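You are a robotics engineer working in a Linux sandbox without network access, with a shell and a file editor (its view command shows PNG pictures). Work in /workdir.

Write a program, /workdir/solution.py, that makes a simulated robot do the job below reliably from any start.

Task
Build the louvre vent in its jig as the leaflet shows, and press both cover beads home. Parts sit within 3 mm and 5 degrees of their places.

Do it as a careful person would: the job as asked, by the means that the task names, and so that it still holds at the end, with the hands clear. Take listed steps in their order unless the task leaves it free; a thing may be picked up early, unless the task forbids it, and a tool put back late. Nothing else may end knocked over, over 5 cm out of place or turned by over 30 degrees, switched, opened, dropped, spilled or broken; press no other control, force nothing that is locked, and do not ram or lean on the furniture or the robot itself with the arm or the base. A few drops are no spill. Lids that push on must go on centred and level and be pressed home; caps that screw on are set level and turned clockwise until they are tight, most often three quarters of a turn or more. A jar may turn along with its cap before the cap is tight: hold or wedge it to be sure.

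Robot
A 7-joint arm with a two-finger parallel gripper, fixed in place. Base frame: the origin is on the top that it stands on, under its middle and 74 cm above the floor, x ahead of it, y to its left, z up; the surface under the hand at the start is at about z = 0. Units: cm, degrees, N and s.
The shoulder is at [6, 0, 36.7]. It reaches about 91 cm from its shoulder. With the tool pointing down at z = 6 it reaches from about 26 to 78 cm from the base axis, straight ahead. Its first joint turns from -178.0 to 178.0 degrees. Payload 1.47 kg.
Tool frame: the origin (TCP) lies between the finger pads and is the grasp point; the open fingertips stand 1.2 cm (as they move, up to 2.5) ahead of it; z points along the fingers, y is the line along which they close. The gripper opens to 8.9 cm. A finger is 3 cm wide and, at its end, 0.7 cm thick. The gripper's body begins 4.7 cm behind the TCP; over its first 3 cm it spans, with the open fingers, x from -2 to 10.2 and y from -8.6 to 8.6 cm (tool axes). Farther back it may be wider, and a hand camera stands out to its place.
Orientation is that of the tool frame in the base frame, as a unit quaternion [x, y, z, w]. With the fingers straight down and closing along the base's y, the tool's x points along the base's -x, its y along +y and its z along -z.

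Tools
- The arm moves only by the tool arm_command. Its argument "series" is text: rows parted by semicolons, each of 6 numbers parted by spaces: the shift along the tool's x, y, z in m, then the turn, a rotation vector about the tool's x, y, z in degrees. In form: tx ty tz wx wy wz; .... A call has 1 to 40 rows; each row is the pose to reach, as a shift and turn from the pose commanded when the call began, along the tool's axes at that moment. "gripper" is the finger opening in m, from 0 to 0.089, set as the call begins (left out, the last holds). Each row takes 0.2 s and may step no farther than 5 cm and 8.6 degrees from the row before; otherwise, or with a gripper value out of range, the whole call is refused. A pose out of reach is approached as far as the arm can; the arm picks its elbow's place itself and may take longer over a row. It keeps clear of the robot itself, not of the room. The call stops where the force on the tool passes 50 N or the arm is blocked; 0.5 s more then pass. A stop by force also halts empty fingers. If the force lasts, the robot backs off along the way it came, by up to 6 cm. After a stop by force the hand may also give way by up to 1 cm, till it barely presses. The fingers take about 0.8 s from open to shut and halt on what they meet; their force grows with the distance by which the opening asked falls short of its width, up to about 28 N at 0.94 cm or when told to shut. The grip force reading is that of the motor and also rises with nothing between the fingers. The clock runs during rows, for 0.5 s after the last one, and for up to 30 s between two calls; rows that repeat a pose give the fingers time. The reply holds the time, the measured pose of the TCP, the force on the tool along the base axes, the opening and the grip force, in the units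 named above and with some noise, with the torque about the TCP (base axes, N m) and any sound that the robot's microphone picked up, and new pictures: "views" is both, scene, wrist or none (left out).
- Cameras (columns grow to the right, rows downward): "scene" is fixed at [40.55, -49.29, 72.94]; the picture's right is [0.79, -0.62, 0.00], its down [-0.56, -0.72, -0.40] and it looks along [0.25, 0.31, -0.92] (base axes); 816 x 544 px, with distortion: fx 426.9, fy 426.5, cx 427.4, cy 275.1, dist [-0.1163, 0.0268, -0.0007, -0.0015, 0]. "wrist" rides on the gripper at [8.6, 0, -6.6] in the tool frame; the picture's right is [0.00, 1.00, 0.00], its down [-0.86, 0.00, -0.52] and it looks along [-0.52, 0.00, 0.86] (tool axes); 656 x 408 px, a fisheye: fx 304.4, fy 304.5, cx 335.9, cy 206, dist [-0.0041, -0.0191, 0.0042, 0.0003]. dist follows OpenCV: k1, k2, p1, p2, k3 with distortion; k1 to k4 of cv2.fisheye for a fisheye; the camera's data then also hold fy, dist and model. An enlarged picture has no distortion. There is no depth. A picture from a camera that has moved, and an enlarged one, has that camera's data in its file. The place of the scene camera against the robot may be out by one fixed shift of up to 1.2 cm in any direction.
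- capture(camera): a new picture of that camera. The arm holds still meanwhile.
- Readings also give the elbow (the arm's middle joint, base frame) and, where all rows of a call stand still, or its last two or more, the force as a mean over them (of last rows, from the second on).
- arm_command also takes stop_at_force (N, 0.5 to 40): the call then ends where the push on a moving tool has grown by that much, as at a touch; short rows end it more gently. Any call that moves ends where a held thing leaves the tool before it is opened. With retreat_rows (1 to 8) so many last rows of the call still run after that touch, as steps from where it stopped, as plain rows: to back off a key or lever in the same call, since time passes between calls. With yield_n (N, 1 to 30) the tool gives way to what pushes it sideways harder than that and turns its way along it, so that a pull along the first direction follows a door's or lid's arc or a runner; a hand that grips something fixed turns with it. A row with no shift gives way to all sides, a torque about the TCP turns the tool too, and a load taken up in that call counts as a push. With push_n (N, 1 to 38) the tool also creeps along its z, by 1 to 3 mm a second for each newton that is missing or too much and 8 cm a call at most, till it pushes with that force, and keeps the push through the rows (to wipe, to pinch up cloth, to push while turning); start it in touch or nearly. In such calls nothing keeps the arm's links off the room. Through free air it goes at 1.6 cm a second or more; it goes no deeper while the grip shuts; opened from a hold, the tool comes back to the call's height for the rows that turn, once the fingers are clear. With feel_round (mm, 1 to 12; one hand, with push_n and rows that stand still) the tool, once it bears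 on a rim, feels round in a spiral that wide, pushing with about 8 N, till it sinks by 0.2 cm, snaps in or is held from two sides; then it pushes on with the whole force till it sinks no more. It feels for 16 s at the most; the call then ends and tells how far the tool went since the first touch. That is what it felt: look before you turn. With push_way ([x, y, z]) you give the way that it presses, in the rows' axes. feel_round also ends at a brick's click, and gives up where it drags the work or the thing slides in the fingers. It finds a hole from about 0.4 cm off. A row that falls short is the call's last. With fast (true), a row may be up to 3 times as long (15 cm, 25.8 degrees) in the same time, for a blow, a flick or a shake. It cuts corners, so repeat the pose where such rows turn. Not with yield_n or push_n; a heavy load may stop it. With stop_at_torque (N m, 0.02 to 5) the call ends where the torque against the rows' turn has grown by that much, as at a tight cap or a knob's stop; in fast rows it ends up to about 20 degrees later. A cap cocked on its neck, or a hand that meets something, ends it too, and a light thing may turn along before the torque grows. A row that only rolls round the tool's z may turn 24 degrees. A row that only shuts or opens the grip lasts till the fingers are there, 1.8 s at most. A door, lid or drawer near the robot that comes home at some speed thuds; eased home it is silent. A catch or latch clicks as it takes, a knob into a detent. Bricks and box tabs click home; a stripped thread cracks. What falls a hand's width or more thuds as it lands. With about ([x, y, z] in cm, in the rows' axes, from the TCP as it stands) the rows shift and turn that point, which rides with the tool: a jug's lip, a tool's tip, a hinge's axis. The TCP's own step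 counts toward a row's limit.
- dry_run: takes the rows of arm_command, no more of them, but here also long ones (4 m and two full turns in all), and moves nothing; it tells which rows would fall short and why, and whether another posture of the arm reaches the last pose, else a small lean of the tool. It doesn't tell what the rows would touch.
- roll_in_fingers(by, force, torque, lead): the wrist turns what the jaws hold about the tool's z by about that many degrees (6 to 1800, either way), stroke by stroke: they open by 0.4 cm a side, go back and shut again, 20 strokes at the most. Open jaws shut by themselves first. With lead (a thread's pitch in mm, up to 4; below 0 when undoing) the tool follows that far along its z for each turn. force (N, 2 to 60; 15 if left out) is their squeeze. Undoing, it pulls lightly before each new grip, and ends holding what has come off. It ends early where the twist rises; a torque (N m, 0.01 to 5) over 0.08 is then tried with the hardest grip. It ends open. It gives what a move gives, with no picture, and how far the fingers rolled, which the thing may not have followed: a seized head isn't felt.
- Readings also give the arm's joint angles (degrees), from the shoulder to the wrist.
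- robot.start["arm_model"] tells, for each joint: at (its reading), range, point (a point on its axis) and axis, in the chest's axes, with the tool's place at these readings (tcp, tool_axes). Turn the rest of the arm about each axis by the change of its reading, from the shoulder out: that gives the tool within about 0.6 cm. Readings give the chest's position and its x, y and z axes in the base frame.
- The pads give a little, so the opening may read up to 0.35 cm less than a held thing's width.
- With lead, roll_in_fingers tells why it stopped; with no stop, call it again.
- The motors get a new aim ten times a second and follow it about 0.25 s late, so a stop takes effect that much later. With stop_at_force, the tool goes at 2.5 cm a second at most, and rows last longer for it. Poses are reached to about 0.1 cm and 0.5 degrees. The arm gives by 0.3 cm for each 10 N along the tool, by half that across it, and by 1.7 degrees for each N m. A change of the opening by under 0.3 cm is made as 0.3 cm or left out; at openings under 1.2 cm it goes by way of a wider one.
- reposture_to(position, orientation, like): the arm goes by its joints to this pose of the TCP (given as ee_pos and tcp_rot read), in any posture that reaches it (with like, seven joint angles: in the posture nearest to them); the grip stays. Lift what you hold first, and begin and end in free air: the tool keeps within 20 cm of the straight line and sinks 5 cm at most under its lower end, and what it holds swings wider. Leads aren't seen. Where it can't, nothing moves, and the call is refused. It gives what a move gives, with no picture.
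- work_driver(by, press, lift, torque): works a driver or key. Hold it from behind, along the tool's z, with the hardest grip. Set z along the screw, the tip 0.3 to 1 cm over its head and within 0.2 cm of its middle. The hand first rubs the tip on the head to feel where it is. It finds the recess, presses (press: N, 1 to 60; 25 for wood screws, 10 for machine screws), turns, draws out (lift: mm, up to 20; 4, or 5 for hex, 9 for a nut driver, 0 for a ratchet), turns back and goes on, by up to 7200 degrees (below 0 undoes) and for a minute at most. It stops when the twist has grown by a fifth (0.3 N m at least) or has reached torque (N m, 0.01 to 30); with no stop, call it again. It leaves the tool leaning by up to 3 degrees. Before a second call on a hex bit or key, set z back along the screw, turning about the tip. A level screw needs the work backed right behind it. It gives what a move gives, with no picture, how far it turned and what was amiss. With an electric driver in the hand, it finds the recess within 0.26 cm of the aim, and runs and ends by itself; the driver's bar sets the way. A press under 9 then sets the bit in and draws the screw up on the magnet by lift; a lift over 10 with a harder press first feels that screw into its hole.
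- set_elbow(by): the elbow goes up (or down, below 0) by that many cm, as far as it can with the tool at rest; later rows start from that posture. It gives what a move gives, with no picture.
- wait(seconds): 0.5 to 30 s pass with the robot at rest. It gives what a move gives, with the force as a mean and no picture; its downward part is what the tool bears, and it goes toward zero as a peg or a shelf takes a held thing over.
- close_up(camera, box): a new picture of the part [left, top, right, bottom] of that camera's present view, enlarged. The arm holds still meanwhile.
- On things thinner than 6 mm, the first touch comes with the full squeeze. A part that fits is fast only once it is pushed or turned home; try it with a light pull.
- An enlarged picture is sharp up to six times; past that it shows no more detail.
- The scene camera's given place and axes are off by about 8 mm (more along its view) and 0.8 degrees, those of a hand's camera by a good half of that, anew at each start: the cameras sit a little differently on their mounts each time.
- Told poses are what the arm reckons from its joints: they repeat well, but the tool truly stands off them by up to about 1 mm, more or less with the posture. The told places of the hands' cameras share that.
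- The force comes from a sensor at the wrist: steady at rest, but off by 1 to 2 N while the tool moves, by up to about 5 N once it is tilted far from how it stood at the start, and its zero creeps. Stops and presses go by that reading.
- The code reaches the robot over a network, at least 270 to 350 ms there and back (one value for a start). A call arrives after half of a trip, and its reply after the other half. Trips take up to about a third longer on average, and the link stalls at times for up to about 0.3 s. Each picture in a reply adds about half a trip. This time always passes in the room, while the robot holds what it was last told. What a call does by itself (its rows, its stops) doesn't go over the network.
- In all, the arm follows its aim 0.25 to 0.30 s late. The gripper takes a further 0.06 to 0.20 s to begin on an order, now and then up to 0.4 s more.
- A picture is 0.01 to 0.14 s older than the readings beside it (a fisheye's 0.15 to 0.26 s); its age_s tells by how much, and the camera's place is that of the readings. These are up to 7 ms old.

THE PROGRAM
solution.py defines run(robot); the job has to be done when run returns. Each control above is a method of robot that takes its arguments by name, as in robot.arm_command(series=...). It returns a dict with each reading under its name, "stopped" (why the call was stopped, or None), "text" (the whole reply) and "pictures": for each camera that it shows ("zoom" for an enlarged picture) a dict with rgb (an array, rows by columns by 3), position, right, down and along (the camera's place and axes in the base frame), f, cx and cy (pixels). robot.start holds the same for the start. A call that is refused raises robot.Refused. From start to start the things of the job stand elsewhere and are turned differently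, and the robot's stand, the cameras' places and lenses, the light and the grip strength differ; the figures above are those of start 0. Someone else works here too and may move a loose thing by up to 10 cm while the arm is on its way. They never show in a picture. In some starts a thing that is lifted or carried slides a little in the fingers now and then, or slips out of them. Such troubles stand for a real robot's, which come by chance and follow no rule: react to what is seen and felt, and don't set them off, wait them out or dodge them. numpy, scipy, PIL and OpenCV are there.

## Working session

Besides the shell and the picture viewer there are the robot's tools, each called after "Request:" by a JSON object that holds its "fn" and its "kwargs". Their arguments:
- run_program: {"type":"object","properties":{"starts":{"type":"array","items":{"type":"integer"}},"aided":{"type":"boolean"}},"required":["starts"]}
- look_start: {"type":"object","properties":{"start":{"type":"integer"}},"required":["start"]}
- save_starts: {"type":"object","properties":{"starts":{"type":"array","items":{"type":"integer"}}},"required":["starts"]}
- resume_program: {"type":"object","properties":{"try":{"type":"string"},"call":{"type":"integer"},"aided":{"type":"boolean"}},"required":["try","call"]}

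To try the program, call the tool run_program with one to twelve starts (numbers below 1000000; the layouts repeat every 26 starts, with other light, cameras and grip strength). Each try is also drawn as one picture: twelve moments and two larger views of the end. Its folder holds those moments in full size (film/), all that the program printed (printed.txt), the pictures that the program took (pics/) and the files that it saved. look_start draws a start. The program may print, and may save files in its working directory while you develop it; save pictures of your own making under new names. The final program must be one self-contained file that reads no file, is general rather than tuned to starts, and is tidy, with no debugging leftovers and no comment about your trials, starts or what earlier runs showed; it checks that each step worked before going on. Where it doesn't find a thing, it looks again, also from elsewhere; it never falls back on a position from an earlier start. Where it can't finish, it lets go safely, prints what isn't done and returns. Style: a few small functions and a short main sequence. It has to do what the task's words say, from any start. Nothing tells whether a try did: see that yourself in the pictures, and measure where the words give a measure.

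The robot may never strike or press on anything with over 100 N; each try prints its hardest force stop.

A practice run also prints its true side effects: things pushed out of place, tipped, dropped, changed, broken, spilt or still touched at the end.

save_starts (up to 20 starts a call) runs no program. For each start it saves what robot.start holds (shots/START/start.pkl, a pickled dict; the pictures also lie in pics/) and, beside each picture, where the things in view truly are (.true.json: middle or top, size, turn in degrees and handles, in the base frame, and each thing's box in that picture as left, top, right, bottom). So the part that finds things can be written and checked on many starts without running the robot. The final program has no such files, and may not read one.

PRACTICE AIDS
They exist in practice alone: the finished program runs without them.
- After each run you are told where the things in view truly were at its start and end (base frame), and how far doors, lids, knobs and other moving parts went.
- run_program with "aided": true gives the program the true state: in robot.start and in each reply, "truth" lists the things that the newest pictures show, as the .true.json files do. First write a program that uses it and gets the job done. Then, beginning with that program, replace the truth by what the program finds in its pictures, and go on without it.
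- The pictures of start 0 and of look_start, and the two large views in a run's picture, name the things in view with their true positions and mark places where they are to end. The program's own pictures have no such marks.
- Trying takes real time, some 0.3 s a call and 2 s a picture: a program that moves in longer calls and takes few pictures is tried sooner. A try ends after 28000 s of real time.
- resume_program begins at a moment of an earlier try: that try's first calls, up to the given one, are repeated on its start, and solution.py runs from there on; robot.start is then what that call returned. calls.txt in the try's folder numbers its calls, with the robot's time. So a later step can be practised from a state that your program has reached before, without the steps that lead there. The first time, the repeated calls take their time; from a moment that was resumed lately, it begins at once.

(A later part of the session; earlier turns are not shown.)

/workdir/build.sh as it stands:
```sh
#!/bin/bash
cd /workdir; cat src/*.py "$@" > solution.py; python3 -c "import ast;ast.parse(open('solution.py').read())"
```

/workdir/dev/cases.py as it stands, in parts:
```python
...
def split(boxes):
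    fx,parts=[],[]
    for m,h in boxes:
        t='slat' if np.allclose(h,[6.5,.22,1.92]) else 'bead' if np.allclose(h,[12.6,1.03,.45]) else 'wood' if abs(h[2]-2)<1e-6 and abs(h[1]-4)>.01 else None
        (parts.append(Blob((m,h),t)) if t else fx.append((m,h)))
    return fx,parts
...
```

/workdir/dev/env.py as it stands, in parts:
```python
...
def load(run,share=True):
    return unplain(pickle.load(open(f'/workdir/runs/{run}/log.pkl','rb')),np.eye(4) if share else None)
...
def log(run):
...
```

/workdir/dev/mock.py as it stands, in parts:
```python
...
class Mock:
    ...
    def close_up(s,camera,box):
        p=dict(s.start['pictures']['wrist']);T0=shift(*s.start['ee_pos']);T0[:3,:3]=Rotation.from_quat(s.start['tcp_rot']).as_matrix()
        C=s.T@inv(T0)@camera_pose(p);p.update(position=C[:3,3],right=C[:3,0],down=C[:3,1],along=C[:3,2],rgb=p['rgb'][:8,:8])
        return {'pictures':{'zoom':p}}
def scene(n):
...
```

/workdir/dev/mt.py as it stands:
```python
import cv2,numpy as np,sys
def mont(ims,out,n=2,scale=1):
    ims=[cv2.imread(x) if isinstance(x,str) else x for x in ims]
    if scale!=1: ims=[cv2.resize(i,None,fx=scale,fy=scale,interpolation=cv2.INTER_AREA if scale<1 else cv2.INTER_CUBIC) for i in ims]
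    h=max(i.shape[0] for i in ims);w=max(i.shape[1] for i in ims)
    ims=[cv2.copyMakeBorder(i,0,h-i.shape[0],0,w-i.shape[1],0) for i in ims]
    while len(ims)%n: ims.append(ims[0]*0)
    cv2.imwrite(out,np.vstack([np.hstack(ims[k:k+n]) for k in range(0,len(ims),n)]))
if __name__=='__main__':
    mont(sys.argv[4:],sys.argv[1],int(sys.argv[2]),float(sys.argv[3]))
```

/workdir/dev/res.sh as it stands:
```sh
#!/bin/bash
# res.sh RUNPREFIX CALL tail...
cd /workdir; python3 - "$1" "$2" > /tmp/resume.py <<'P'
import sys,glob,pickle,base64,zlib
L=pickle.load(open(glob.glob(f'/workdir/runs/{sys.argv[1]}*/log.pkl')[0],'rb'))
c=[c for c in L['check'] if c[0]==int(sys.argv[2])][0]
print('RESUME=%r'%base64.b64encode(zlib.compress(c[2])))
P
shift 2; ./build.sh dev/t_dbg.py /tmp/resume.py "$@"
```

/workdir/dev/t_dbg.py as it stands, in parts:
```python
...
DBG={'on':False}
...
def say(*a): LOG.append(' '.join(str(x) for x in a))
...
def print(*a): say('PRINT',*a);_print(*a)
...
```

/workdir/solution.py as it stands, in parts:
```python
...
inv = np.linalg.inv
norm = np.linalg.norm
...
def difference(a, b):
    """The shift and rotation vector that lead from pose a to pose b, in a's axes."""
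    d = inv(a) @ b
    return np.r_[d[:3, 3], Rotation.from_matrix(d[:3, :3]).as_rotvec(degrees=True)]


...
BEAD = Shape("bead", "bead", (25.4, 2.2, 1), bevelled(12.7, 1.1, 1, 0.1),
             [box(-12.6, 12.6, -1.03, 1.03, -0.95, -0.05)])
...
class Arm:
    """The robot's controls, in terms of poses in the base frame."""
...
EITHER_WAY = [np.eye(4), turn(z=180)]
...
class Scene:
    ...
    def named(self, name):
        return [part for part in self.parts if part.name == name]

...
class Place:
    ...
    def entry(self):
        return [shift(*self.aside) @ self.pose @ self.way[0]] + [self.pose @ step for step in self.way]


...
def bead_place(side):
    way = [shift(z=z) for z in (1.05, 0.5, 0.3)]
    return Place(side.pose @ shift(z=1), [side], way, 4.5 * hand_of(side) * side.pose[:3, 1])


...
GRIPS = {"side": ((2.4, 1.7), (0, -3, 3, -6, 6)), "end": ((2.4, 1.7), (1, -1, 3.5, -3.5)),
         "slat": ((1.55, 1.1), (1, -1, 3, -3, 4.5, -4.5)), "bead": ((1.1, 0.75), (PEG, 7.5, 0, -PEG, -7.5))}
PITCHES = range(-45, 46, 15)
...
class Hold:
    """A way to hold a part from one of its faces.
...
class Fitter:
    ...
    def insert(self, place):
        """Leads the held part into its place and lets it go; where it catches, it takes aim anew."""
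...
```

View /workdir/pics/m.png

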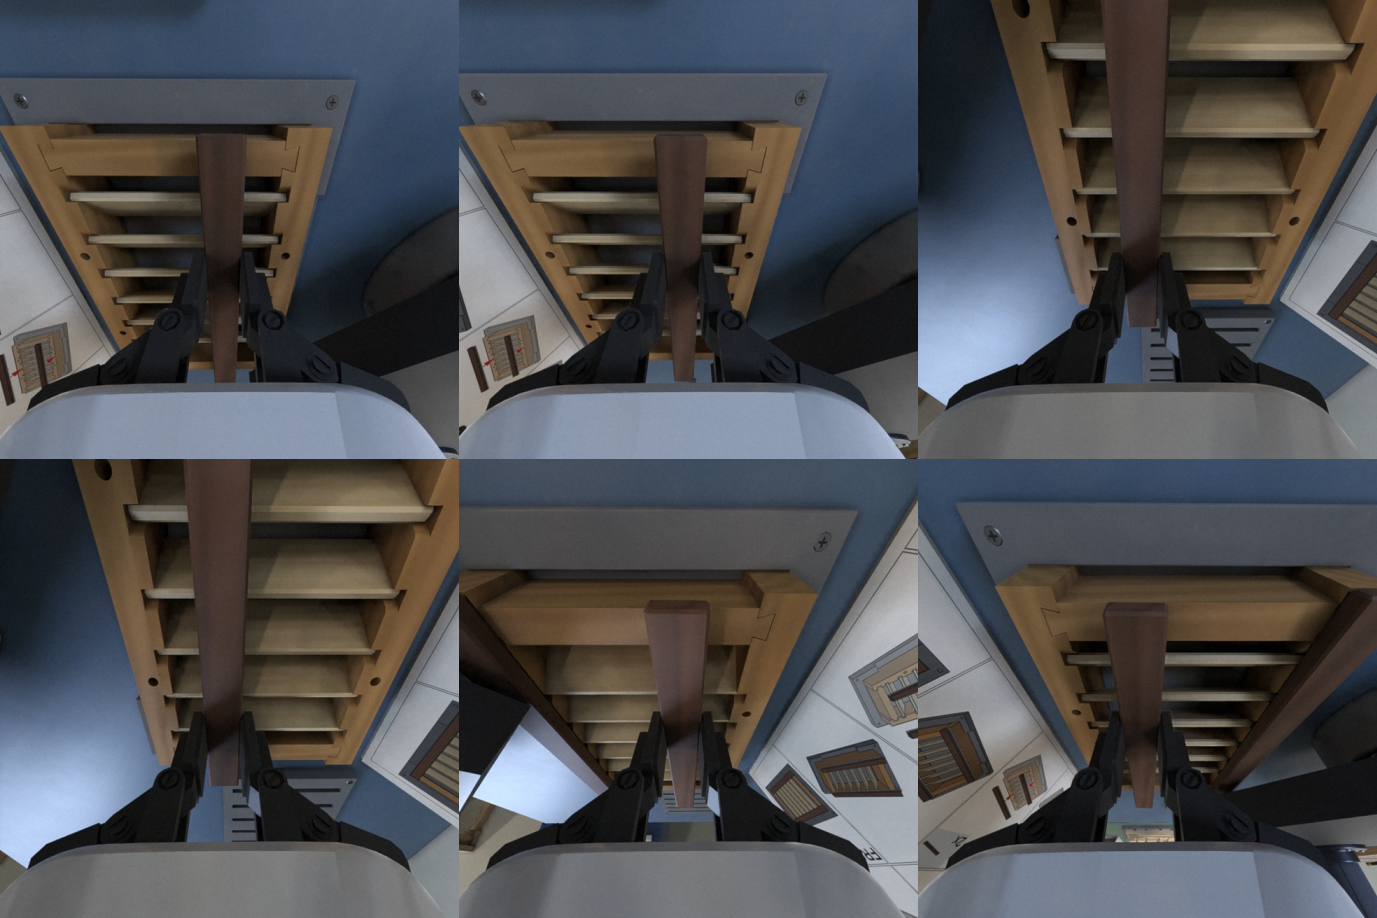

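```bash
cd /workdir && cat > dev/t_more.py <<'E'

# ---- dev only
_line=Arm.line
def line(self,goals,*a,**k):
    before=self.tcp;f0=self.force
    r=_line(self,goals,*a,**k)
    if k.get('stop_at_force')==5: say(f'   LINE5 ok={r} went {difference(before,self.tcp)} left {difference(self.tcp,goals[-1])} F0 {f0} F {self.force}')
    return r
Arm.line=line
E
./build.sh dev/t_dbg.py dev/t_more.py; tail -3 solution.py
```

```text
    if k.get('stop_at_force')==5: say(f'   LINE5 ok={r} went {difference(before,self.tcp)} left {difference(self.tcp,goals[-1])} F0 {f0} F {self.force}')
    return r
Arm.line=line
```

Request:
{"fn": "run_program", "kwargs": {"starts": [133,132]}}

```text
start 133: the program ran to its end; ended at 1038 s after 501 calls; force stops 0; side effects: none; picture: runs/028_start133/film.png
truly, at the start (base frame, cm): louvre slat middle [41.9, 7.6, 2.5], turned -45.0 degrees; louvre slat middle [44.4, 5.1, 2.5], turned -45.0 degrees; louvre slat middle [46.8, 2.7, 2.5], turned -45.0 degrees; louvre slat middle [49.3, 0.2, 2.5], turned -45.0 degrees; louvre slat middle [51.8, -2.3, 2.5], turned -45.0 degrees; louvre slat middle [54.3, -4.8, 2.5], turned -45.0 degrees; louvre side middle [5.5, 29.7, 2.0], turned 58.0 degrees; louvre end middle [41.6, -17.5, 2.0], turned 113.0 degrees; louvre side middle [-2.6, 35.0, 2.0], turned 58.0 degrees; louvre end middle [27.5, -0.9, 2.0], turned -47.0 degrees; cover bead middle [-8.2, 42.4, 1.1], turned 36.0 degrees; cover bead middle [-13.3, 48.0, 0.9], turned -134.0 degrees; leaflet middle [37.0, 38.3, 13.3], turned -45.0 degrees
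truly, at the end (base frame, cm): louvre slat middle [28.5, 14.0, 3.0], turned 135.0 degrees; louvre slat middle [26.3, 16.1, 3.0], turned 135.0 degrees; louvre slat middle [24.1, 18.3, 3.0], turned -45.0 degrees; louvre slat middle [21.9, 20.5, 3.0], turned -45.0 degrees; louvre slat middle [19.8, 22.8, 3.0], turned 135.0 degrees; louvre slat middle [17.6, 24.9, 3.0], turned -45.0 degrees; louvre side middle [18.0, 14.4, 2.8], turned -45.0 degrees; louvre end middle [30.9, 11.5, 2.8], turned 135.0 degrees; louvre side middle [28.0, 24.5, 2.8], turned -45.0 degrees; louvre end middle [15.1, 27.4, 2.8], turned -45.0 degrees; cover bead middle [18.0, 14.4, 4.9], turned -45.0 degrees; cover bead middle [28.0, 24.5, 4.9], turned -45.0 degrees; leaflet middle [37.0, 38.3, 13.3], turned -45.0 degrees
Mishap with a part (slat): the hand was stopped (stopped in row 5: the held thing left the tool; the commanded pose is now the measured one).
The vent is built and both beads have snapped home.

start 132: the program ran to its end; ended at 1223 s after 642 calls; force stops 0; side effects: none; picture: runs/028_start132/film.png
truly, at the start (base frame, cm): louvre slat middle [41.9, 14.7, 2.5], turned -45.0 degrees; louvre slat middle [44.4, 12.2, 2.5], turned -45.0 degrees; louvre slat middle [46.8, 9.7, 2.5], turned -45.0 degrees; louvre slat middle [49.3, 7.3, 2.5], turned -45.0 degrees; louvre slat middle [51.8, 4.8, 2.5], turned -45.0 degrees; louvre slat middle [54.3, 2.3, 2.5], turned -45.0 degrees; louvre side middle [4.7, 36.0, 2.0], turned 43.0 degrees; louvre end middle [29.4, -18.7, 2.0], turned 7.0 degrees; louvre side middle [-9.0, 66.3, 2.0], turned -137.0 degrees; louvre end middle [66.5, 3.6, 2.0], turned -22.0 degrees; cover bead middle [2.6, 54.0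, 1.2], turned 45.0 degrees; cover bead middle [-1.2, 57.8, 1.2], turned 45.0 degrees
truly, at the end (base frame, cm): louvre slat middle [28.5, 21.1, 3.0], turned -45.0 degrees; louvre slat middle [26.3, 23.3, 3.0], turned 135.0 degrees; louvre slat middle [24.1, 25.5, 3.0], turned 135.0 degrees; louvre slat middle [21.9, 27.7, 3.0], turned 135.0 degrees; louvre slat middle [19.7, 29.8, 3.0], turned 135.0 degrees; louvre slat middle [17.5, 32.1, 3.0], turned 135.0 degrees; louvre side middle [17.9, 21.5, 2.8], turned -45.0 degrees; louvre end middle [15.0, 34.5, 2.8], turned 135.0 degrees; louvre side middle [28.0, 31.6, 2.8], turned -45.0 degrees; louvre end middle [30.9, 18.6, 2.8], turned -45.0 degrees; cover bead middle [28.0, 31.6, 4.9], turned -45.0 degrees; cover bead middle [17.9, 21.5, 4.9], turned -45.0 degrees; leaflet middle [36.1, 44.3, 13.3], turned -45.0 degrees
Mishap with a part (side): it does not go in.
Mishap with a part (slat): the hand was stopped (stopped in row 5: the held thing left the tool; the commanded pose is now the measured one).
The vent is built and both beads have snapped home.
```

```bash
cd /workdir && grep -n "LINE5\|PRINT\|==\|sight\|measure_held\|pick\| touch" runs/028_start132/log.txt | cut -c1-230 | head -110
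```

```text
1:== side call 49 t=99.6
2: touch c51 t102.8 left 0.04 [-0.02  0.04  0.01  0.11 -0.    0.19] F[-0.6 -0.2 -0.7]
25: touch c62 t128.8 left 0.03 [-0.02  0.02  0.    0.13 -0.05 -0.19] F[ 1.1 -0.1  0.1]
27: pick c64 t133.1 grasp [-3.64 -0.   -0.11  0.   15.   -0.  ] to [-0.06 -7.16  4.77] roll 0
32: measure_held c75 t159.5 slid [-0.01 -0.01  0.01 -0.01  0.18  0.01]
34: sight c75 t159.5 seat [ 0.03  0.02  0.02  0.13 -0.07 -0.  ]
36:   LINE5 ok=False went [-0.   -0.01 -0.    0.02 -0.01 -0.15] left [-0.15  0.03  0.86 -0.01 -0.21 -0.19] F0 [ 0.3  0.5 -0.1] F [0.8 0.7 0.1]
39: measure_held c82 t168.8 slid [ 0.21 -0.02 -1.09 -0.    0.08  0.24]
41: sight c82 t168.8 seat [ 0.04  0.    0.01  0.12 -0.09  0.02]
42:   LINE5 ok=True went [-0.13  0.06  0.78 -0.   -0.   -0.  ] left [-0.02 -0.05  0.05  0.18  0.14  0.06] F0 [ 0.3  0.1 -1.2] F [ 0.4  0.1 -1.4]
44: touch c85 t177.5 left 0.44 [ 0.25 -0.12  0.34 -0.03  0.36 -0.06] F[ 1.   0.  -0.4]
47: measure_held c90 t182.9 slid [-0.11 -0.03 -1.19 -0.01  0.77  0.42]
49: sight c90 t182.9 seat [0.04 0.02 0.05 0.09 0.01 0.01]
50:   LINE5 ok=True went [-0.22 -0.02  0.83  0.   -0.    0.  ] left [ 0.33 -0.08  0.06 -0.08  0.4  -0.01] F0 [ 0.4  0.2 -1.3] F [ 0.4  0.1 -1.2]
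52: touch c93 t190.7 left 0.75 [ 0.19 -0.06  0.73 -0.03  0.39  0.02] F[ 1.1 -3.8 11.3]
55: measure_held c98 t196.2 slid [-0.14 -0.04 -1.24 -0.01  0.2   0.27]
57: sight c98 t196.2 seat [ 0.02  0.    0.01  0.11 -0.03 -0.  ]
58:   LINE5 ok=True went [-0.14  0.01  0.74 -0.06  0.15 -0.01] left [ 0.29 -0.07  0.15  0.1   0.38 -0.27] F0 [ 0.2  0.3 -1.4] F [ 0.6  0.4 -0.5]
60: touch c101 t203.3 left 0.93 [ 0.1  -0.44  0.81  0.11  0.62 -0.1 ] F[-0.2 -4.9 13.1]
63: measure_held c106 t208.8 slid [-0.15 -0.01 -1.21 -0.02 -0.11  0.31]
65: sight c106 t208.8 seat [ 0.02  0.02  0.01  0.11 -0.01 -0.02]
66:   LINE5 ok=True went [-0.18 -0.04  0.79 -0.   -0.    0.  ] left [ 0.32 -0.11  0.08 -0.19  0.31 -0.29] F0 [ 0.4  0.3 -1.4] F [ 0.2  0.3 -1.2]
68: touch c109 t216.6 left 0.86 [ 0.08 -0.23  0.82  0.34  0.34 -0.06] F[ 0.4  0.3 -0.3]
71: measure_held c114 t222.0 slid [-0.14 -0.02 -1.22 -0.02 -0.78  0.23]
73: sight c114 t222.0 seat [ 0.05  0.    0.02  0.12 -0.02  0.02]
74:   LINE5 ok=True went [-0.23  0.01  0.82  0.04  0.1   0.01] left [ 0.31  0.11  0.27 -0.05  0.43 -0.25] F0 [ 0.4  0.4 -1.3] F [ 0.5  0.3 -1.2]
76: touch c117 t230.4 left 0.82 [ 0.18 -0.14  0.79  0.68  0.35  0.08] F[ 1.6  2.7 -0.1]
79: measure_held c122 t235.8 slid [-0.15 -0.01 -1.32 -0.02 -2.56  0.03]
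81: sight c122 t235.8 seat [0.04 0.02 0.05 0.11 0.   0.03]
82:   LINE5 ok=True went [-0.23  0.05  0.8  -0.    0.    0.  ] left [ 0.3   0.21  0.15 -0.12  0.19 -0.34] F0 [ 0.3  0.6 -1.4] F [ 0.4  0.5 -1.4]
84: touch c125 t244.2 left 0.86 [ 0.21  0.04  0.84  0.37  0.25 -0.51] F[ 1.9  1.4 -1. ]
87: measure_held c130 t249.6 slid [-0.21  0.   -1.45 -0.02 -4.76 -0.31]
89: sight c130 t249.6 seat [0.04 0.   0.03 0.1  0.03 0.01]
90:   LINE5 ok=True went [-0.24 -0.01  0.8   0.   -0.    0.  ] left [ 0.36  0.23  0.17 -0.15  0.36 -0.08] F0 [ 0.1  0.4 -1.4] F [ 0.2  0.5 -1.4]
92: touch c133 t257.6 left 0.79 [ 0.17 -0.04  0.77  0.84  0.14  0.42] F[ 1.8  3.5 -1.7]
95: measure_held c138 t263.0 slid [-0.21 -0.03 -1.54 -0.05 -6.53 -0.07]
97: sight c138 t263.0 seat [ 0.06  0.01  0.03  0.12  0.04 -0.02]
98:   LINE5 ok=True went [-0.22  0.05  0.82 -0.   -0.    0.  ] left [ 0.28  0.23  0.2   0.16  0.38 -0.11] F0 [ 0.4  0.6 -1.4] F [ 0.1  0.6 -1.5]
100: touch c141 t271.2 left 0.81 [0.16 0.07 0.79 0.85 0.19 0.1 ] F[2.5 1.  0.7]
103: measure_held c146 t276.6 slid [-0.21 -0.01 -1.62 -0.04 -6.97 -0.17]
105: sight c146 t276.6 seat [ 0.08  0.01  0.03  0.14  0.02 -0.02]
106:   LINE5 ok=True went [-0.28 -0.01  0.79  0.15  0.06  0.03] left [ 0.36  0.27  0.21  0.03  0.12 -0.29] F0 [ 0.3  0.6 -1.4] F [ 0.4  0.5 -1.3]
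108: touch c149 t284.9 left 0.71 [ 0.16 -0.09  0.68  0.56  0.11 -0.1 ] F[0.2 1.  0.8]
111: measure_held c154 t290.4 slid [-0.2  -0.03 -1.65 -0.06 -7.1   0.04]
113: sight c154 t290.4 seat [-0.03  0.02  0.05  0.07  0.01 -0.  ]
114:   LINE5 ok=True went [-0.29  0.03  0.78  0.15  0.22 -0.34] left [0.42 0.02 0.18 0.59 0.13 0.02] F0 [ 0.3  0.7 -1.4] F [ 0.2  0.3 -0.2]
116: touch c157 t298.4 left 0.76 [ 0.16 -0.05  0.75  0.71  0.05  0.14] F[ 0.3  1.1 -0.7]
119: measure_held c162 t303.6 slid [-0.21 -0.03 -1.66 -0.07 -7.    0.15]
121: sight c162 t303.6 seat [-0.03  0.02  0.05  0.09  0.04  0.01]
122:   LINE5 ok=True went [-0.32 -0.02  0.73 -0.   -0.    0.  ] left [ 0.43  0.09  0.21  0.65 -0.   -0.02] F0 [ 0.2  0.8 -1.5] F [ 0.2  0.8 -1.5]
124: touch c165 t312.0 left 0.69 [ 0.22 -0.2   0.62  1.   -0.06  0.29] F[ 0.1  0.8 -1.4]
125:PRINT Mishap with a part (side): it does not go in.
127: touch c178 t342.6 left 1.08 [-0.31  0.    1.03 -0.04 -0.38  0.05] F[ 1.4  0.2 -0.1]
130: touch c181 t347.7 left 0.06 [-0.04  0.04  0.02  0.05  0.28  0.17] F[1. 0. 0.]
153: touch c193 t372.4 left 0.03 [-0.01 -0.01  0.02  0.04  0.25 -0.05] F[0.9 0.1 0.2]
155: pick c195 t376.6 grasp [-3.64 -0.   -0.11  0.   15.   -0.  ] to [-0.06 -7.16  4.77] roll 0
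159: measure_held c205 t393.6 slid [-0.06 -0.01 -0.31 -0.01 -2.13  0.04]
161: sight c205 t393.6 seat [ 0.01 -0.04 -0.    0.06 -0.07  0.02]
162:   LINE5 ok=True went [-0.18 -0.02  0.8   0.    0.    0.  ] left [-0.04  0.01  0.03 -0.04  0.13  0.1 ] F0 [ 0.2  0.6 -1.3] F [ 0.2  0.6 -1.2]
163: touch c208 t401.7 left 0.15 [-0.05 -0.09  0.11  0.14 -0.19 -0.01] F[2.7 0.3 0.3]
170:== side call 214 t=409.9
171: touch c216 t412.8 left 0.08 [ 0.04  0.02 -0.07  0.14 -0.19 -0.01] F[ 0.4  0.7 -0.1]
194: touch c227 t435.4 left 0.08 [ 0.    0.04 -0.07 -0.05 -0.04 -0.01] F[0.2 0.2 0.4]
196: pick c229 t439.7 grasp [ 0.   -0.   -0.06  0.   -0.   -0.  ] to [-0.06  7.16  4.77] roll 0
199: measure_held c238 t454.5 slid [-0.02 -0.01 -0.    0.01 -0.1   0.01]
201: sight c238 t454.5 seat [-0.02  0.03 -0.07  0.05  0.01 -0.04]
202:   LINE5 ok=True went [0.04 0.04 0.84 0.   0.   0.  ] left [ 0.   -0.04  0.01 -0.23  0.04  0.04] F0 [ 0.3  0.2 -0.9] F [ 0.3  0.4 -0.8]
203: touch c241 t462.7 left 0.14 [ 0.02  0.04  0.14 -0.39 -0.12 -0.07] F[-1.7 -4.2  5. ]
210:== end call 247 t=471.2
211: touch c249 t474.3 left 0.06 [-0.06 -0.01  0.02  0.11  0.17 -0.07] F[0.3 0.2 0.3]
224: touch c263 t505.3 left 0.05 [ 0.01 -0.02  0.04 -0.03 -0.05  0.08] F[1.  0.1 0.5]
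226: pick c265 t509.6 grasp [  1.64  -0.    -0.11   0.   -15.     0.  ] to [11.16  0.    4.8 ] roll 0
229: measure_held c275 t522.0 slid [ 0.02  0.01 -0.03  0.06  0.19 -0.  ]
231: sight c275 t522.0 seat [ 0.01  0.02  0.03 -0.08  0.07  0.01]
233:   LINE5 ok=False went [ 0.12 -0.03  0.39 -0.04  0.1   0.01] left [ 0.13 -0.05  0.68  0.03 -0.01 -0.04] F0 [ 0.9  0.2 -0.4] F [ 0.6 -0.1  0.3]
236: measure_held c283 t532.1 slid [ 0.02  0.01 -0.04  0.1   0.12  0.  ]
238: sight c283 t532.1 seat [ 0.04  0.04  0.04 -0.07  0.04 -0.02]
240:   LINE5 ok=False went [ 0.15  0.01  0.39  0.04 -0.1  -0.01] left [ 0.13 -0.08  0.66 -0.04  0.06  0.01] F0 [ 0.9  0.  -0.3] F [0.5 0.1 0.4]
243: measure_held c291 t542.0 slid [ 0.01  0.01 -0.02  0.15  0.14  0.01]
245: sight c291 t542.0 seat [ 0.02  0.03  0.04 -0.07  0.07 -0.02]
246:   LINE5 ok=True went [ 0.28 -0.04  1.11  0.02  0.01  0.15] left [-0.   -0.07  0.01 -0.19 -0.1  -0.22] F0 [ 0.9  0.1 -0.1] F [ 1.1 -0.1 -0.1]
247: touch c294 t552.5 left 0.06 [ 0.03 -0.05 -0.01 -0.17 -0.1  -0.07] F[ 1.   0.2 -0.2]
254:== end call 300 t=560.5
255: touch c302 t563.6 left 0.07 [-0.03 -0.06  0.02 -0.19 -0.1  -0.22] F[1.  0.3 0.4]
268: touch c317 t599.0 left 0.03 [ 0.   -0.02 -0.02  0.19 -0.   -0.07] F[-0.1  0.6  0.1]
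270: pick c319 t603.2 grasp [  1.64  -0.    -0.11   0.   -15.     0.  ] to [-11.24   0.     4.8 ] roll 0
273: measure_held c329 t616.5 slid [-0.12 -0.01 -0.5   0.02 -3.31  0.07]
275: sight c329 t616.5 seat [ 0.07 -0.02  0.06  0.22  0.09 -0.22]
277:   LINE5 ok=False went [ 0.19  0.05  0.38 -0.12  0.07  0.17] left [ 0.17  0.04  0.65  0.07 -0.03 -0.09] F0 [ 1.1  0.2 -0.3] F [ 0.8 -0.6  0.5]
280: measure_held c337 t626.3 slid [-0.12 -0.02 -0.51  0.03 -3.37  0.14]
282: sight c337 t626.3 seat [ 0.07 -0.02  0.05  0.23  0.09 -0.2 ]
283:   LINE5 ok=True went [ 0.36  0.1   1.07 -0.15  0.06  0.02] left [ 0.   -0.    0.    0.12 -0.18 -0.15] F0 [ 1.   0.  -0.4] F [ 1.1 -0.2 -0.3]
284: touch c340 t636.4 left 0.03 [-0.01 -0.    0.03  0.12 -0.18 -0.15] F[ 1.2 -0.3 -0.5]
291:== slat call 346 t=644.6
292: touch c348 t647.5 left 0.03 [ 0.03 -0.    0.    0.12 -0.18 -0.15] F[1.2 0.3 0. ]
297: touch c354 t663.7 left 0.06 [ 0.02  0.06  0.   -0.03  0.05  0.1 ] F[0.1 0.2 0.3]
299: pick c356 t668.0 grasp [ 1.   -0.   -1.35  0.    0.    0.  ] to [10.86  0.    6.72] roll 40
302: measure_held c363 t676.5 slid [ 0.    0.02 -0.02 -0.01  0.    0.06]
304: sight c363 t676.5 seat [ 0.01 -0.03  0.01  0.05 -0.14 -0.07]
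305:   LINE5 ok=True went [ 0.01 -0.01  1.15  0.1   0.04 -0.02] left [ 0.03  0.02 -0.07 -0.05  0.06  0.11] F0 [ 0.3  1.1 -1.2] F [ 0.1  1.7 -1. ]
306: touch c366 t683.6 left 0.09 [ 0.01  0.04 -0.08 -0.01  0.17 -0.04] F[-0.3  1.1 -1. ]
319:== slat call 372 t=692.7
320: touch c374 t695.4 left 0.02 [-0.01  0.02 -0.   -0.07  0.03  0.01] F[ 0.2  1.  -1.1]
325: touch c380 t715.3 left 0.06 [-0.   -0.05  0.03 -0.2  -0.1   0.32] F[0.1 0.4 0.3]
327: pick c382 t719.6 grasp [ 1.   -0.   -1.35  0.    0.    0.  ] to [5.96 0.   4.58] roll 40
330: measure_held c390 t732.3 slid [ 0.07  0.01 -0.01  0.01 -0.    0.02]
332: sight c390 t732.3 seat [ 0.02 -0.04  0.06 -0.03 -0.15 -0.02]
333:   LINE5 ok=True went [ 0.01 -0.05  1.11 -0.   -0.    0.  ] left [ 0.02  0.05 -0.04  0.02  0.25 -0.05] F0 [ 0.2  1.  -1.2] F [ 0.2  1.  -1.1]
334: touch c393 t742.2 left 0.06 [ 0.06  0.02 -0.    0.08  0.1  -0.15] F[-0.1  1.5 -0.7]
341:== slat call 399 t=750.5
```

```bash
cd /workdir && sed -n 33,70p runs/028_start132/log.txt | grep -v "fit#" | cut -c1-330; echo; cat runs/02[4568]*/log.txt | grep "STOP" | sed -E 's/^ *STOP [0-9]+ //; s/[-0-9.]+/N/g; s/\[.*\]$//' | sort | uniq -c | sort -rn | cut -c1-300
```

```text
 sight c75 t159.5 seat [ 0.03  0.02  0.02  0.13 -0.07 -0.  ]
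   STOP 77 arm_command stopped in row 2: the force on the tool changed by as much as was asked; the commanded pose now lies on the row's line, as far along as the tool got [0.8, 0.7, 0.1]
   LINE5 ok=False went [-0.   -0.01 -0.    0.02 -0.01 -0.15] left [-0.15  0.03  0.86 -0.01 -0.21 -0.19] F0 [ 0.3  0.5 -0.1] F [0.8 0.7 0.1]
 measure_held c82 t168.8 slid [ 0.21 -0.02 -1.09 -0.    0.08  0.24]
 sight c82 t168.8 seat [ 0.04  0.    0.01  0.12 -0.09  0.02]
   LINE5 ok=True went [-0.13  0.06  0.78 -0.   -0.   -0.  ] left [-0.02 -0.05  0.05  0.18  0.14  0.06] F0 [ 0.3  0.1 -1.2] F [ 0.4  0.1 -1.4]
   STOP 85 arm_command stopped in row 13: the force on the tool changed by as much as was asked; the commanded pose now lies on the row's line, as far along as the tool got [1.0, 0.0, -0.4]
 touch c85 t177.5 left 0.44 [ 0.25 -0.12  0.34 -0.03  0.36 -0.06] F[ 1.   0.  -0.4]
 measure_held c90 t182.9 slid [-0.11 -0.03 -1.19 -0.01  0.77  0.42]
 sight c90 t182.9 seat [0.04 0.02 0.05 0.09 0.01 0.01]
   LINE5 ok=True went [-0.22 -0.02  0.83  0.   -0.    0.  ] left [ 0.33 -0.08  0.06 -0.08  0.4  -0.01] F0 [ 0.4  0.2 -1.3] F [ 0.4  0.1 -1.2]
   STOP 93 arm_command stopped in row 11: the force on the tool changed by as much as was asked; the commanded pose now lies on the row's line, as far along as the tool got [1.1, -3.8, 11.3]
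 touch c93 t190.7 left 0.75 [ 0.19 -0.06  0.73 -0.03  0.39  0.02] F[ 1.1 -3.8 11.3]
 measure_held c98 t196.2 slid [-0.14 -0.04 -1.24 -0.01  0.2   0.27]
 sight c98 t196.2 seat [ 0.02  0.    0.01  0.11 -0.03 -0.  ]
   LINE5 ok=True went [-0.14  0.01  0.74 -0.06  0.15 -0.01] left [ 0.29 -0.07  0.15  0.1   0.38 -0.27] F0 [ 0.2  0.3 -1.4] F [ 0.6  0.4 -0.5]
   STOP 101 arm_command stopped in row 7: the force on the tool changed by as much as was asked; the commanded pose now lies on the row's line, as far along as the tool got [-0.2, -4.9, 13.1]
 touch c101 t203.3 left 0.93 [ 0.1  -0.44  0.81  0.11  0.62 -0.1 ] F[-0.2 -4.9 13.1]
 measure_held c106 t208.8 slid [-0.15 -0.01 -1.21 -0.02 -0.11  0.31]
 sight c106 t208.8 seat [ 0.02  0.02  0.01  0.11 -0.01 -0.02]
   LINE5 ok=True went [-0.18 -0.04  0.79 -0.   -0.    0.  ] left [ 0.32 -0.11  0.08 -0.19  0.31 -0.29] F0 [ 0.4  0.3 -1.4] F [ 0.2  0.3 -1.2]
   STOP 109 arm_command stopped in row 11: the force on the tool changed by as much as was asked; the commanded pose now lies on the row's line, as far along as the tool got [0.4, 0.3, -0.3]
 touch c109 t216.6 left 0.86 [ 0.08 -0.23  0.82  0.34  0.34 -0.06] F[ 0.4  0.3 -0.3]

    583 arm_command stopped in row N: the force on the tool changed by as much as was asked; the commanded pose now lies on the row's line, as far along as the tool got 
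     19 arm_command stopped in row N: the held thing left the tool; the commanded pose is now the measured one 
      4 reposture_to the held thing left the tool; the commanded pose is now the measured one 
      4 arm_command stopped in row N: the arm was blocked (arm near the robot's body); the commanded pose is now the measured one 
      3 arm_command stopped in row N: the arm was blocked; the commanded pose is now the measured one 
      3 arm_command stopped in row N: the arm was blocked (forearm on the robot's body); the commanded pose is now the measured one 
      2 arm_command stopped in row N: the force on the tool passed its limit at N N (the readings are from after the stop); the commanded pose is now the measured one 
```

```bash
cd /workdir && cat dev/env.py | head -50; cat > dev/s3.py <<'E'
import sys,glob,pickle,re,numpy as np
exec(open('/workdir/dev/env.py').read())
np.set_printoptions(precision=2,suppress=True,linewidth=170)
rows=[]
for run in sys.argv[1:]:
  for d in sorted(glob.glob(f'/workdir/runs/{run}_*')):
    try: L=pickle.load(open(d+'/log.pkl','rb'))
    except Exception: continue
    F=L['fits'];lines=open(d+'/log.txt').read().split('\n');seq=[];last=None
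    def flush():
        if len(seq)>1:
            name=F[seq[0]]['shape'];g0=F[seq[0]]['guess']
            dr=np.array([difference(g0,F[k]['guess']) for k in seq[1:]])
            rows.append((d[-12:],name,len(seq),dr))
        seq.clear()
    for l in lines:
        m=re.match(r'\s+refit#fit#(\d+)',l)
        if m: last=int(m[1])
        if l.startswith(' sight'): seq.append(last)
        if l.startswith(' pick') or l.startswith('=='): flush()
    flush();del L,F
for d,name,n,dr in rows:
    print(d,name,n,'max drift',abs(dr).max(0),'mean',dr.mean(0))
E
python3 dev/s3.py 025 026 028 2>&1 | tail -70
```

```text
import sys,zlib,pickle,glob,json,time
for _f in sorted(glob.glob('/workdir/src/*.py')): exec(compile(open(_f).read(),_f,'exec'))
sys.path.insert(0,'/workdir/dev')
from mt import mont
np.set_printoptions(precision=2,suppress=True,linewidth=170)
def bgr(view): return np.clip(np.exp(view.image)-12,0,255).astype(np.uint8)[:,:,::-1].copy()
def draw(view,items,boxes=(),scale=1):
    im=cv2.resize(bgr(view),None,fx=scale,fy=scale,interpolation=cv2.INTER_CUBIC)
    for shape,pose in items:
        other=[b for s,p in items if p is not pose for b in moved(p,s.boxes)]
        pts,n,_=view.edges(shape,pose,list(boxes)+other)
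        if not len(pts): continue
        px=view.project(apply(pose,pts));gap,cl=view.nearest_edges(px,n,1.5)
        for p,g,c in zip(px,gap,cl):
            q=(p+.5)*scale-.5
            cv2.circle(im,(int(q[0]*16),int(q[1]*16)),10,(0,255,0) if c>.15 and abs(g)<1.5 else (0,0,255),-1,cv2.LINE_AA,4)
    return im
def truth(start):
    T=[]
    for f in glob.glob(f'/workdir/shots/{start%26}/pics/*.true.json'):
        for t in json.load(open(f))['things']:
            if not any(u['centre']==t['centre'] for u in T): T.append(t)
    return T
def unplain(o,err):
    if isinstance(o,dict) and o.get('isview'):
        v=View.__new__(View);v.__dict__.update(o);v.image=v.image.astype(np.float32)
        if err is not None: v.error=err
        return v
    if isinstance(o,dict): return {k:unplain(v,err) for k,v in o.items()}
    if isinstance(o,(list,tuple)): return [unplain(v,err) for v in o]
    return o
def load(run,share=True):
    return unplain(pickle.load(open(f'/workdir/runs/{run}/log.pkl','rb')),np.eye(4) if share else None)
from functools import cached_property
class LazyView(View):
    @cached_property
    def image(s): return np.log(cv2.imdecode(s.png,cv2.IMREAD_UNCHANGED).astype(np.float32)+12)
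def log(run):
    f=glob.glob(f'/workdir/runs/{run}*/log.pkl')[0];L=pickle.load(open(f,'rb'));V=[]
    for d in L['views']:
        v=LazyView.__new__(LazyView);v.__dict__.update({k:x for k,x in d.items() if k!='image'});v.png=d['image'];V.append(v)
    L['views']=V
    for f in L['fits']:
        if f['shape']=='group':
            s=Shape('group',None,JIG.size,[],f['sboxes']);s.samples=f['samples'] if not isinstance(f['samples'],bytes) else np.frombuffer(zlib.decompress(f['samples']),np.float32).reshape(-1,4,3)
        else: s={'side':SIDES.get(f['hand'],PLAIN_SIDE),'end':END,'bead':BEAD,'slat':SLAT,'jig':JIG,'leaflet':LEAFLET}[f['shape']]
        f['S']=s;f['V']=[V[k] for k in f['views']]
    return L
def over(L,n,scale=1,last=None):
    v=L['views'][n];fs=[f for f in L['fits'] if n in f['views']]
025_start101 end 2 max drift [0.03 0.02 0.03 0.39 0.07 0.38] mean [-0.03 -0.02  0.03 -0.39  0.07 -0.38]
025_start103 end 2 max drift [0.04 0.01 0.08 0.44 0.01 0.05] mean [ 0.04  0.01  0.08  0.44 -0.01 -0.05]
025_start103 slat 10 max drift [0.1  0.1  0.04 0.42 0.38 0.23] mean [-0.04 -0.03  0.    0.13 -0.08 -0.1 ]
025_start103 bead 6 max drift [0.1  0.12 0.03 0.15 0.06 0.09] mean [ 0.03  0.08 -0.   -0.1  -0.01  0.02]
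/025_start78 end 4 max drift [0.04 0.05 0.06 0.07 0.19 0.07] mean [ 0.02 -0.03  0.03  0.07 -0.13 -0.06]
/025_start78 end 2 max drift [0.02 0.01 0.07 0.04 0.07 0.29] mean [-0.02  0.01  0.07  0.04 -0.07  0.29]
/025_start78 slat 10 max drift [0.24 0.09 0.06 0.29 1.33 0.54] mean [ 0.17  0.05  0.01  0.1  -0.93 -0.41]
/025_start81 end 2 max drift [0.02 0.01 0.01 0.   0.09 0.12] mean [ 0.02  0.01 -0.01  0.    0.09 -0.12]
/025_start82 end 2 max drift [0.02 0.05 0.02 0.03 0.43 0.47] mean [ 0.02 -0.05 -0.02 -0.03  0.43 -0.47]
/025_start87 end 3 max drift [0.05 0.06 0.08 0.34 0.51 0.17] mean [0.05 0.05 0.07 0.34 0.46 0.14]
/025_start87 slat 4 max drift [0.06 0.02 0.03 0.24 0.16 0.22] mean [ 0.05  0.02  0.03  0.03 -0.05 -0.12]
/025_start87 slat 5 max drift [0.03 0.09 0.06 0.24 0.1  0.22] mean [ 0.02 -0.06  0.03 -0.21 -0.08 -0.14]
/025_start91 end 2 max drift [0.06 0.02 0.04 0.04 0.31 0.14] mean [-0.06  0.02 -0.04  0.04  0.31  0.14]
/025_start91 end 4 max drift [0.06 0.04 0.04 0.08 0.1  0.26] mean [-0.04 -0.02  0.01  0.04  0.06 -0.09]
/025_start91 slat 2 max drift [0.04 0.01 0.03 0.01 0.16 0.05] mean [ 0.04 -0.01  0.03 -0.01  0.16  0.05]
/025_start94 end 10 max drift [0.06 0.06 0.08 0.31 0.35 0.56] mean [-0.02 -0.01 -0.   -0.11 -0.17 -0.21]
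/025_start94 end 3 max drift [0.03 0.03 0.06 0.07 0.15 0.27] mean [ 0.   -0.01  0.01  0.06 -0.09  0.26]
/025_start99 end 2 max drift [0.05 0.   0.02 0.04 0.21 0.43] mean [ 0.05  0.    0.02  0.04 -0.21 -0.43]
/025_start99 slat 10 max drift [0.39 0.16 0.13 0.53 1.12 0.34] mean [ 0.2   0.02  0.05 -0.2  -0.55 -0.1 ]
/025_start99 bead 2 max drift [0.08 0.02 0.04 0.09 0.14 0.04] mean [ 0.08 -0.02 -0.04  0.09 -0.14  0.04]
026_start105 end 4 max drift [0.03 0.03 0.04 0.02 0.28 0.08] mean [ 0.01 -0.    0.02 -0.01 -0.07  0.06]
026_start109 end 2 max drift [0.   0.02 0.11 0.22 0.25 0.31] mean [-0.    0.02  0.11  0.22  0.25  0.31]
026_start109 end 8 max drift [0.08 0.07 0.06 0.45 0.33 0.49] mean [ 0.04 -0.02  0.04  0.3  -0.17 -0.24]
026_start112 end 4 max drift [0.03 0.08 0.14 0.13 0.15 0.28] mean [-0.02 -0.01 -0.11  0.08  0.04 -0.15]
026_start112 slat 2 max drift [0.01 0.04 0.09 0.   0.   0.04] mean [ 0.01 -0.04  0.09 -0.   -0.    0.04]
026_start112 slat 2 max drift [0.02 0.02 0.06 0.01 0.01 0.15] mean [-0.02  0.02  0.06 -0.01  0.01  0.15]
026_start114 end 5 max drift [0.02 0.05 0.03 0.21 0.26 0.2 ] mean [ 0.01  0.03  0.02 -0.09 -0.03 -0.09]
026_start114 slat 4 max drift [0.09 0.06 0.07 0.16 0.18 0.13] mean [ 0.05 -0.03  0.05  0.11 -0.05  0.04]
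026_start114 slat 4 max drift [0.13 0.04 0.08 0.05 0.18 0.3 ] mean [ 0.1  -0.04  0.04  0.03  0.04 -0.2 ]
026_start114 slat 2 max drift [0.03 0.01 0.05 0.01 0.04 0.03] mean [ 0.03  0.01 -0.05 -0.01 -0.04 -0.03]
026_start115 end 4 max drift [0.02 0.02 0.03 0.06 0.05 0.02] mean [ 0.   -0.01  0.01  0.05  0.03  0.01]
026_start119 end 2 max drift [0.06 0.02 0.03 0.07 0.14 0.09] mean [-0.06  0.02  0.03  0.07  0.14  0.09]
026_start121 end 2 max drift [0.04 0.09 0.09 0.1  0.42 0.38] mean [ 0.04  0.09  0.09  0.1  -0.42  0.38]
026_start121 end 10 max drift [0.12 0.06 0.1  0.09 0.3  0.35] mean [ 0.07 -0.   -0.06 -0.   -0.21 -0.21]
028_start132 side 12 max drift [0.45 0.25 0.1  0.51 0.64 0.7 ] mean [ 0.33 -0.05  0.01  0.1  -0.36 -0.47]
028_start132 end 3 max drift [0.04 0.04 0.05 0.06 0.19 0.01] mean [-0.02 -0.01  0.05  0.06  0.1   0.  ]
028_start132 end 2 max drift [0.03 0.04 0.04 0.11 0.12 0.51] mean [-0.03  0.04 -0.04  0.11  0.12 -0.51]
028_start133 end 2 max drift [0.03 0.04 0.   0.02 0.17 0.06] mean [-0.03  0.04 -0.   -0.02  0.17  0.06]
```

```bash
cd /workdir; awk 'NR>=385 && NR<=440' runs/027_start133/calls.txt | awk '{printf "%s:%s:%s ", $1,$2,substr($4,1,3)} END{print ""}' | fold -w 200; grep -n "==" runs/028_start133/log.txt; tail -1 runs/028_start133/log.txt; cat shots/3/pics/*scene.true.json | head -c 700; grep -n "LINE5\|PRINT\|== bead\|sight\|measure_held\|pick\| touch\|STOP" runs/025_start103/log.txt | sed -n '/== bead/,$p' | cut -c1-170 | head -50
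```

```text
385:807.7:wai 386:808.2:clo 387:811.8:wai 388:813.9:rep 389:816.0:rep 390:817.5:wai 391:817.9:clo 392:820.2:rep 393:822.1:rep 394:823.5:wai 395:823.9:clo 396:829.0:arm 397:832.4:rep 398:835.9:rep 399:
837.3:wai 400:837.6:clo 401:842.4:arm 402:844.4:arm 403:846.9:arm 404:848.2:wai 405:852.1:rep 406:856.4:arm 407:859.0:rep 408:860.6:rep 409:862.0:wai 410:863.4:wai 411:864.9:arm 412:866.3:wai 413:866.
7:clo 414:869.1:arm 415:870.9:arm 416:872.3:wai 417:873.6:arm 418:875.3:arm 419:876.7:wai 420:877.2:clo 421:879.6:arm 422:881.3:arm 423:882.8:wai 424:884.1:arm 425:886.0:arm 426:887.3:wai 427:887.7:cl
o 428:890.1:arm 429:892.0:arm 430:893.5:wai 431:894.9:arm 432:896.5:arm 433:898.0:wai 434:898.4:clo 435:900.8:arm 436:902.7:arm 437:904.1:wai 438:905.4:arm 439:907.2:arm 440:908.6:wai 
1:== side call 51 t=110.5
42:== side call 85 t=189.0
84:== end call 124 t=274.0
121:== end call 168 t=353.6
151:== slat call 203 t=425.2
193:== slat call 239 t=500.9
214:== slat call 263 t=552.7
236:== slat call 288 t=604.2
258:== slat call 313 t=653.5
297:== slat call 356 t=749.5
335:== bead call 396 t=829.1
379:== bead call 449 t=940.5
cam [ 0.18  0.13 -0.24 -0.09  0.62  0.2 ] t 1037.9
{"time_s": 0.0, "things": [{"name": "louvre slat", "centre": [41.9, 7.6, 2.5], "size": [0.6, 13.2, 4.0], "yaw": -45.0, "tilt": 0, "foot_top_z": [0.5, 4.5], "box": [139, 196, 203, 287]}, {"name": "louvre slat", "centre": [44.4, 5.1, 2.5], "size": [0.6, 13.2, 4.0], "yaw": -45.0, "tilt": 0, "foot_top_z": [0.5, 4.5], "box": [119, 189, 184, 278]}, {"name": "louvre slat", "centre": [46.8, 2.7, 2.5], "size": [0.6, 13.2, 4.0], "yaw": -45.0, "tilt": 0, "foot_top_z": [0.5, 4.5], "box": [99, 183, 166, 270]}, {"name": "louvre slat", "centre": [49.3, 0.2, 2.5], "size": [0.6, 13.2, 4.0], "yaw": -45.0, "tilt": 0, "foot_top_z":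 [0.5, 4.5], "box": [81, 177, 148, 262]}, {"name": "louvre slat", "centre": [51.8413:== bead call 502 t=997.5
426: touch c514 t1022.7 left 0.06 [-0.03  0.02  0.04 -0.03 -0.19  0.11] F[-0.1 -0.4 -0.1]
428: pick c516 t1027.1 grasp [ 4.65 -0.   -1.36  0.    0.    0.  ] to [-0.04 -7.12  6.1 ] roll 0
431: measure_held c525 t1040.4 slid [-0.02 -0.02  0.1   0.    0.    0.03]
433: sight c525 t1040.4 seat [ 0.12  0.08  0.07 -0.02 -0.03  0.01]
434: touch c528 t1046.5 left 0.07 [-0.01 -0.05  0.04  0.09 -0.01 -0.09] F[-0.1 -0.4 -0.4]
443:   STOP 537 arm_command stopped in row 12: the force on the tool changed by as much as was asked; the commanded pose now lies on the row's line, as far along as the t
444: touch c537 t1061.7 left 0.45 [-0.05  0.06  0.45  0.11 -0.04 -0.  ] F[ 0.1 -0.5  1.1]
448:   STOP 544 arm_command stopped in row 12: the force on the tool changed by as much as was asked; the commanded pose now lies on the row's line, as far along as the t
449: touch c544 t1075.2 left 0.34 [ 0.06  0.02  0.34  0.01  0.04 -0.04] F[-0.2 -0.6  0.9]
452:== bead call 548 t=1082.6
453: touch c550 t1086.1 left 0.12 [-0.08 -0.09  0.02 -0.38  0.33 -0.14] F[ 0.  -0.4 -0.3]
466: touch c565 t1116.3 left 0.07 [ 0.01 -0.06  0.04 -0.1  -0.33 -0.2 ] F[ 0.1 -0.5  0. ]
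468: pick c567 t1120.6 grasp [ 4.65 -0.   -1.36  0.    0.    0.  ] to [-0.04  7.12  6.1 ] roll 0
471: measure_held c576 t1134.0 slid [ 0.    0.01  0.02  0.   -0.12  0.03]
473: sight c576 t1134.0 seat [ 0.11  0.06  0.03  0.07 -0.01  0.01]
474:   STOP 578 arm_command stopped in row 5: the force on the tool changed by as much as was asked; the commanded pose now lies on the row's line, as far along as the to
477: measure_held c583 t1144.4 slid [ 0.    0.01  0.02  0.   -0.11  0.01]
479: sight c583 t1144.4 seat [ 0.1   0.04  0.04  0.06 -0.01 -0.01]
480: touch c586 t1150.3 left 0.37 [-0.04  0.07  0.36 -0.    0.05 -0.09] F[-3.5 -1.2  7.2]
483: measure_held c591 t1155.9 slid [-0.    0.    0.05  0.01 -0.    0.03]
485: sight c591 t1155.9 seat [ 0.09  0.04  0.04  0.06 -0.01 -0.02]
486:   STOP 593 arm_command stopped in row 5: the force on the tool changed by as much as was asked; the commanded pose now lies on the row's line, as far along as the to
489: measure_held c598 t1166.3 slid [-0.04 -0.   -0.11  0.01 -3.31 -0.01]
491: sight c598 t1166.3 seat [ 0.1   0.04  0.05  0.05 -0.   -0.  ]
492:   STOP 600 arm_command stopped in row 5: the force on the tool changed by as much as was asked; the commanded pose now lies on the row's line, as far along as the to
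495: measure_held c605 t1176.5 slid [ 0.1   0.01 -0.11  0.01 -3.22 -0.05]
497: sight c605 t1176.5 seat [ 0.06  0.04  0.05  0.05  0.01 -0.02]
498:   STOP 607 arm_command stopped in row 5: the force on the tool changed by as much as was asked; the commanded pose now lies on the row's line, as far along as the to
501: measure_held c612 t1186.8 slid [ 0.13  0.02 -0.08  0.02 -3.12 -0.09]
503: sight c612 t1186.8 seat [ 0.05  0.06  0.07  0.06  0.03 -0.  ]
504: touch c615 t1192.8 left 0.13 [-0.1   0.08  0.02 -0.14  0.03 -0.24] F[ 0.1 -0.4 -0.4]
513:   STOP 624 arm_command stopped in row 12: the force on the tool changed by as much as was asked; the commanded pose now lies on the row's line, as far along as the t
514: touch c624 t1207.8 left 0.45 [-0.07  0.04  0.44 -0.15 -0.06 -0.15] F[-0.2 -0.6  0. ]
518:   STOP 631 arm_command stopped in row 12: the force on the tool changed by as much as was asked; the commanded pose now lies on the row's line, as far along as the t
519: touch c631 t1221.2 left 0.35 [-0.01  0.02  0.35 -0.26 -0.02 -0.15] F[-0.3 -0.7  0.4]
522:PRINT The vent is built and both beads have snapped home.
523: touch c636 t1230.9 left 0.43 [ 0.05 -0.19 -0.38 -0.26 -0.02 -0.15] F[-0.2 -0.6 -0.3]
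```

```bash
cd /workdir && cat > dev/t_x1.py <<'E'

# ---- dev only: resume with a bead in the hand at its entry pose
def build(scene, fitter):
    DBG['on']=True
    arm=fitter.arm;arm.aim=arm.tcp
    sides = sorted(scene.named("side"), key=hand_of, reverse=True)
    part=scene.named('bead')[0];place=bead_place(sides[0])
    class P: pass
    plan=fitter.plan=P();plan.part=part
    g=inv(place.entry()[0])@arm.tcp;say('grasp now',g.round(2))
    hs=[Hold(BEAD,0,*c) for c in product((0,180),*GRIPS['bead'],PITCHES,(0,),EITHER_WAY[:1])]
    plan.hold=min(hs,key=lambda h:norm(h.grasp-g));say('hold',difference(plan.hold.grasp,g),plan.hold.grasp.round(2))
    fitter.held=inv(plan.hold.grasp);fitter.carry=lambda:None
    def tr():
        r=arm.robot.close_up(camera='scene',box=[0,0,816,544]);say('TRUTH',[t for t in r['truth'] if 'bead' in t['name'] or 'side' in t['name']] if isinstance(r['truth'],list) else r['truth'])
    tr()
    try: fitter.insert(place)
    except Trouble as t: print(t)
    fitter.let_go=lambda:None
E
dev/res.sh 028_start133 396 dev/t_more.py dev/t_x1.py; grep -c RESUME solution.py
```

```text
5
```

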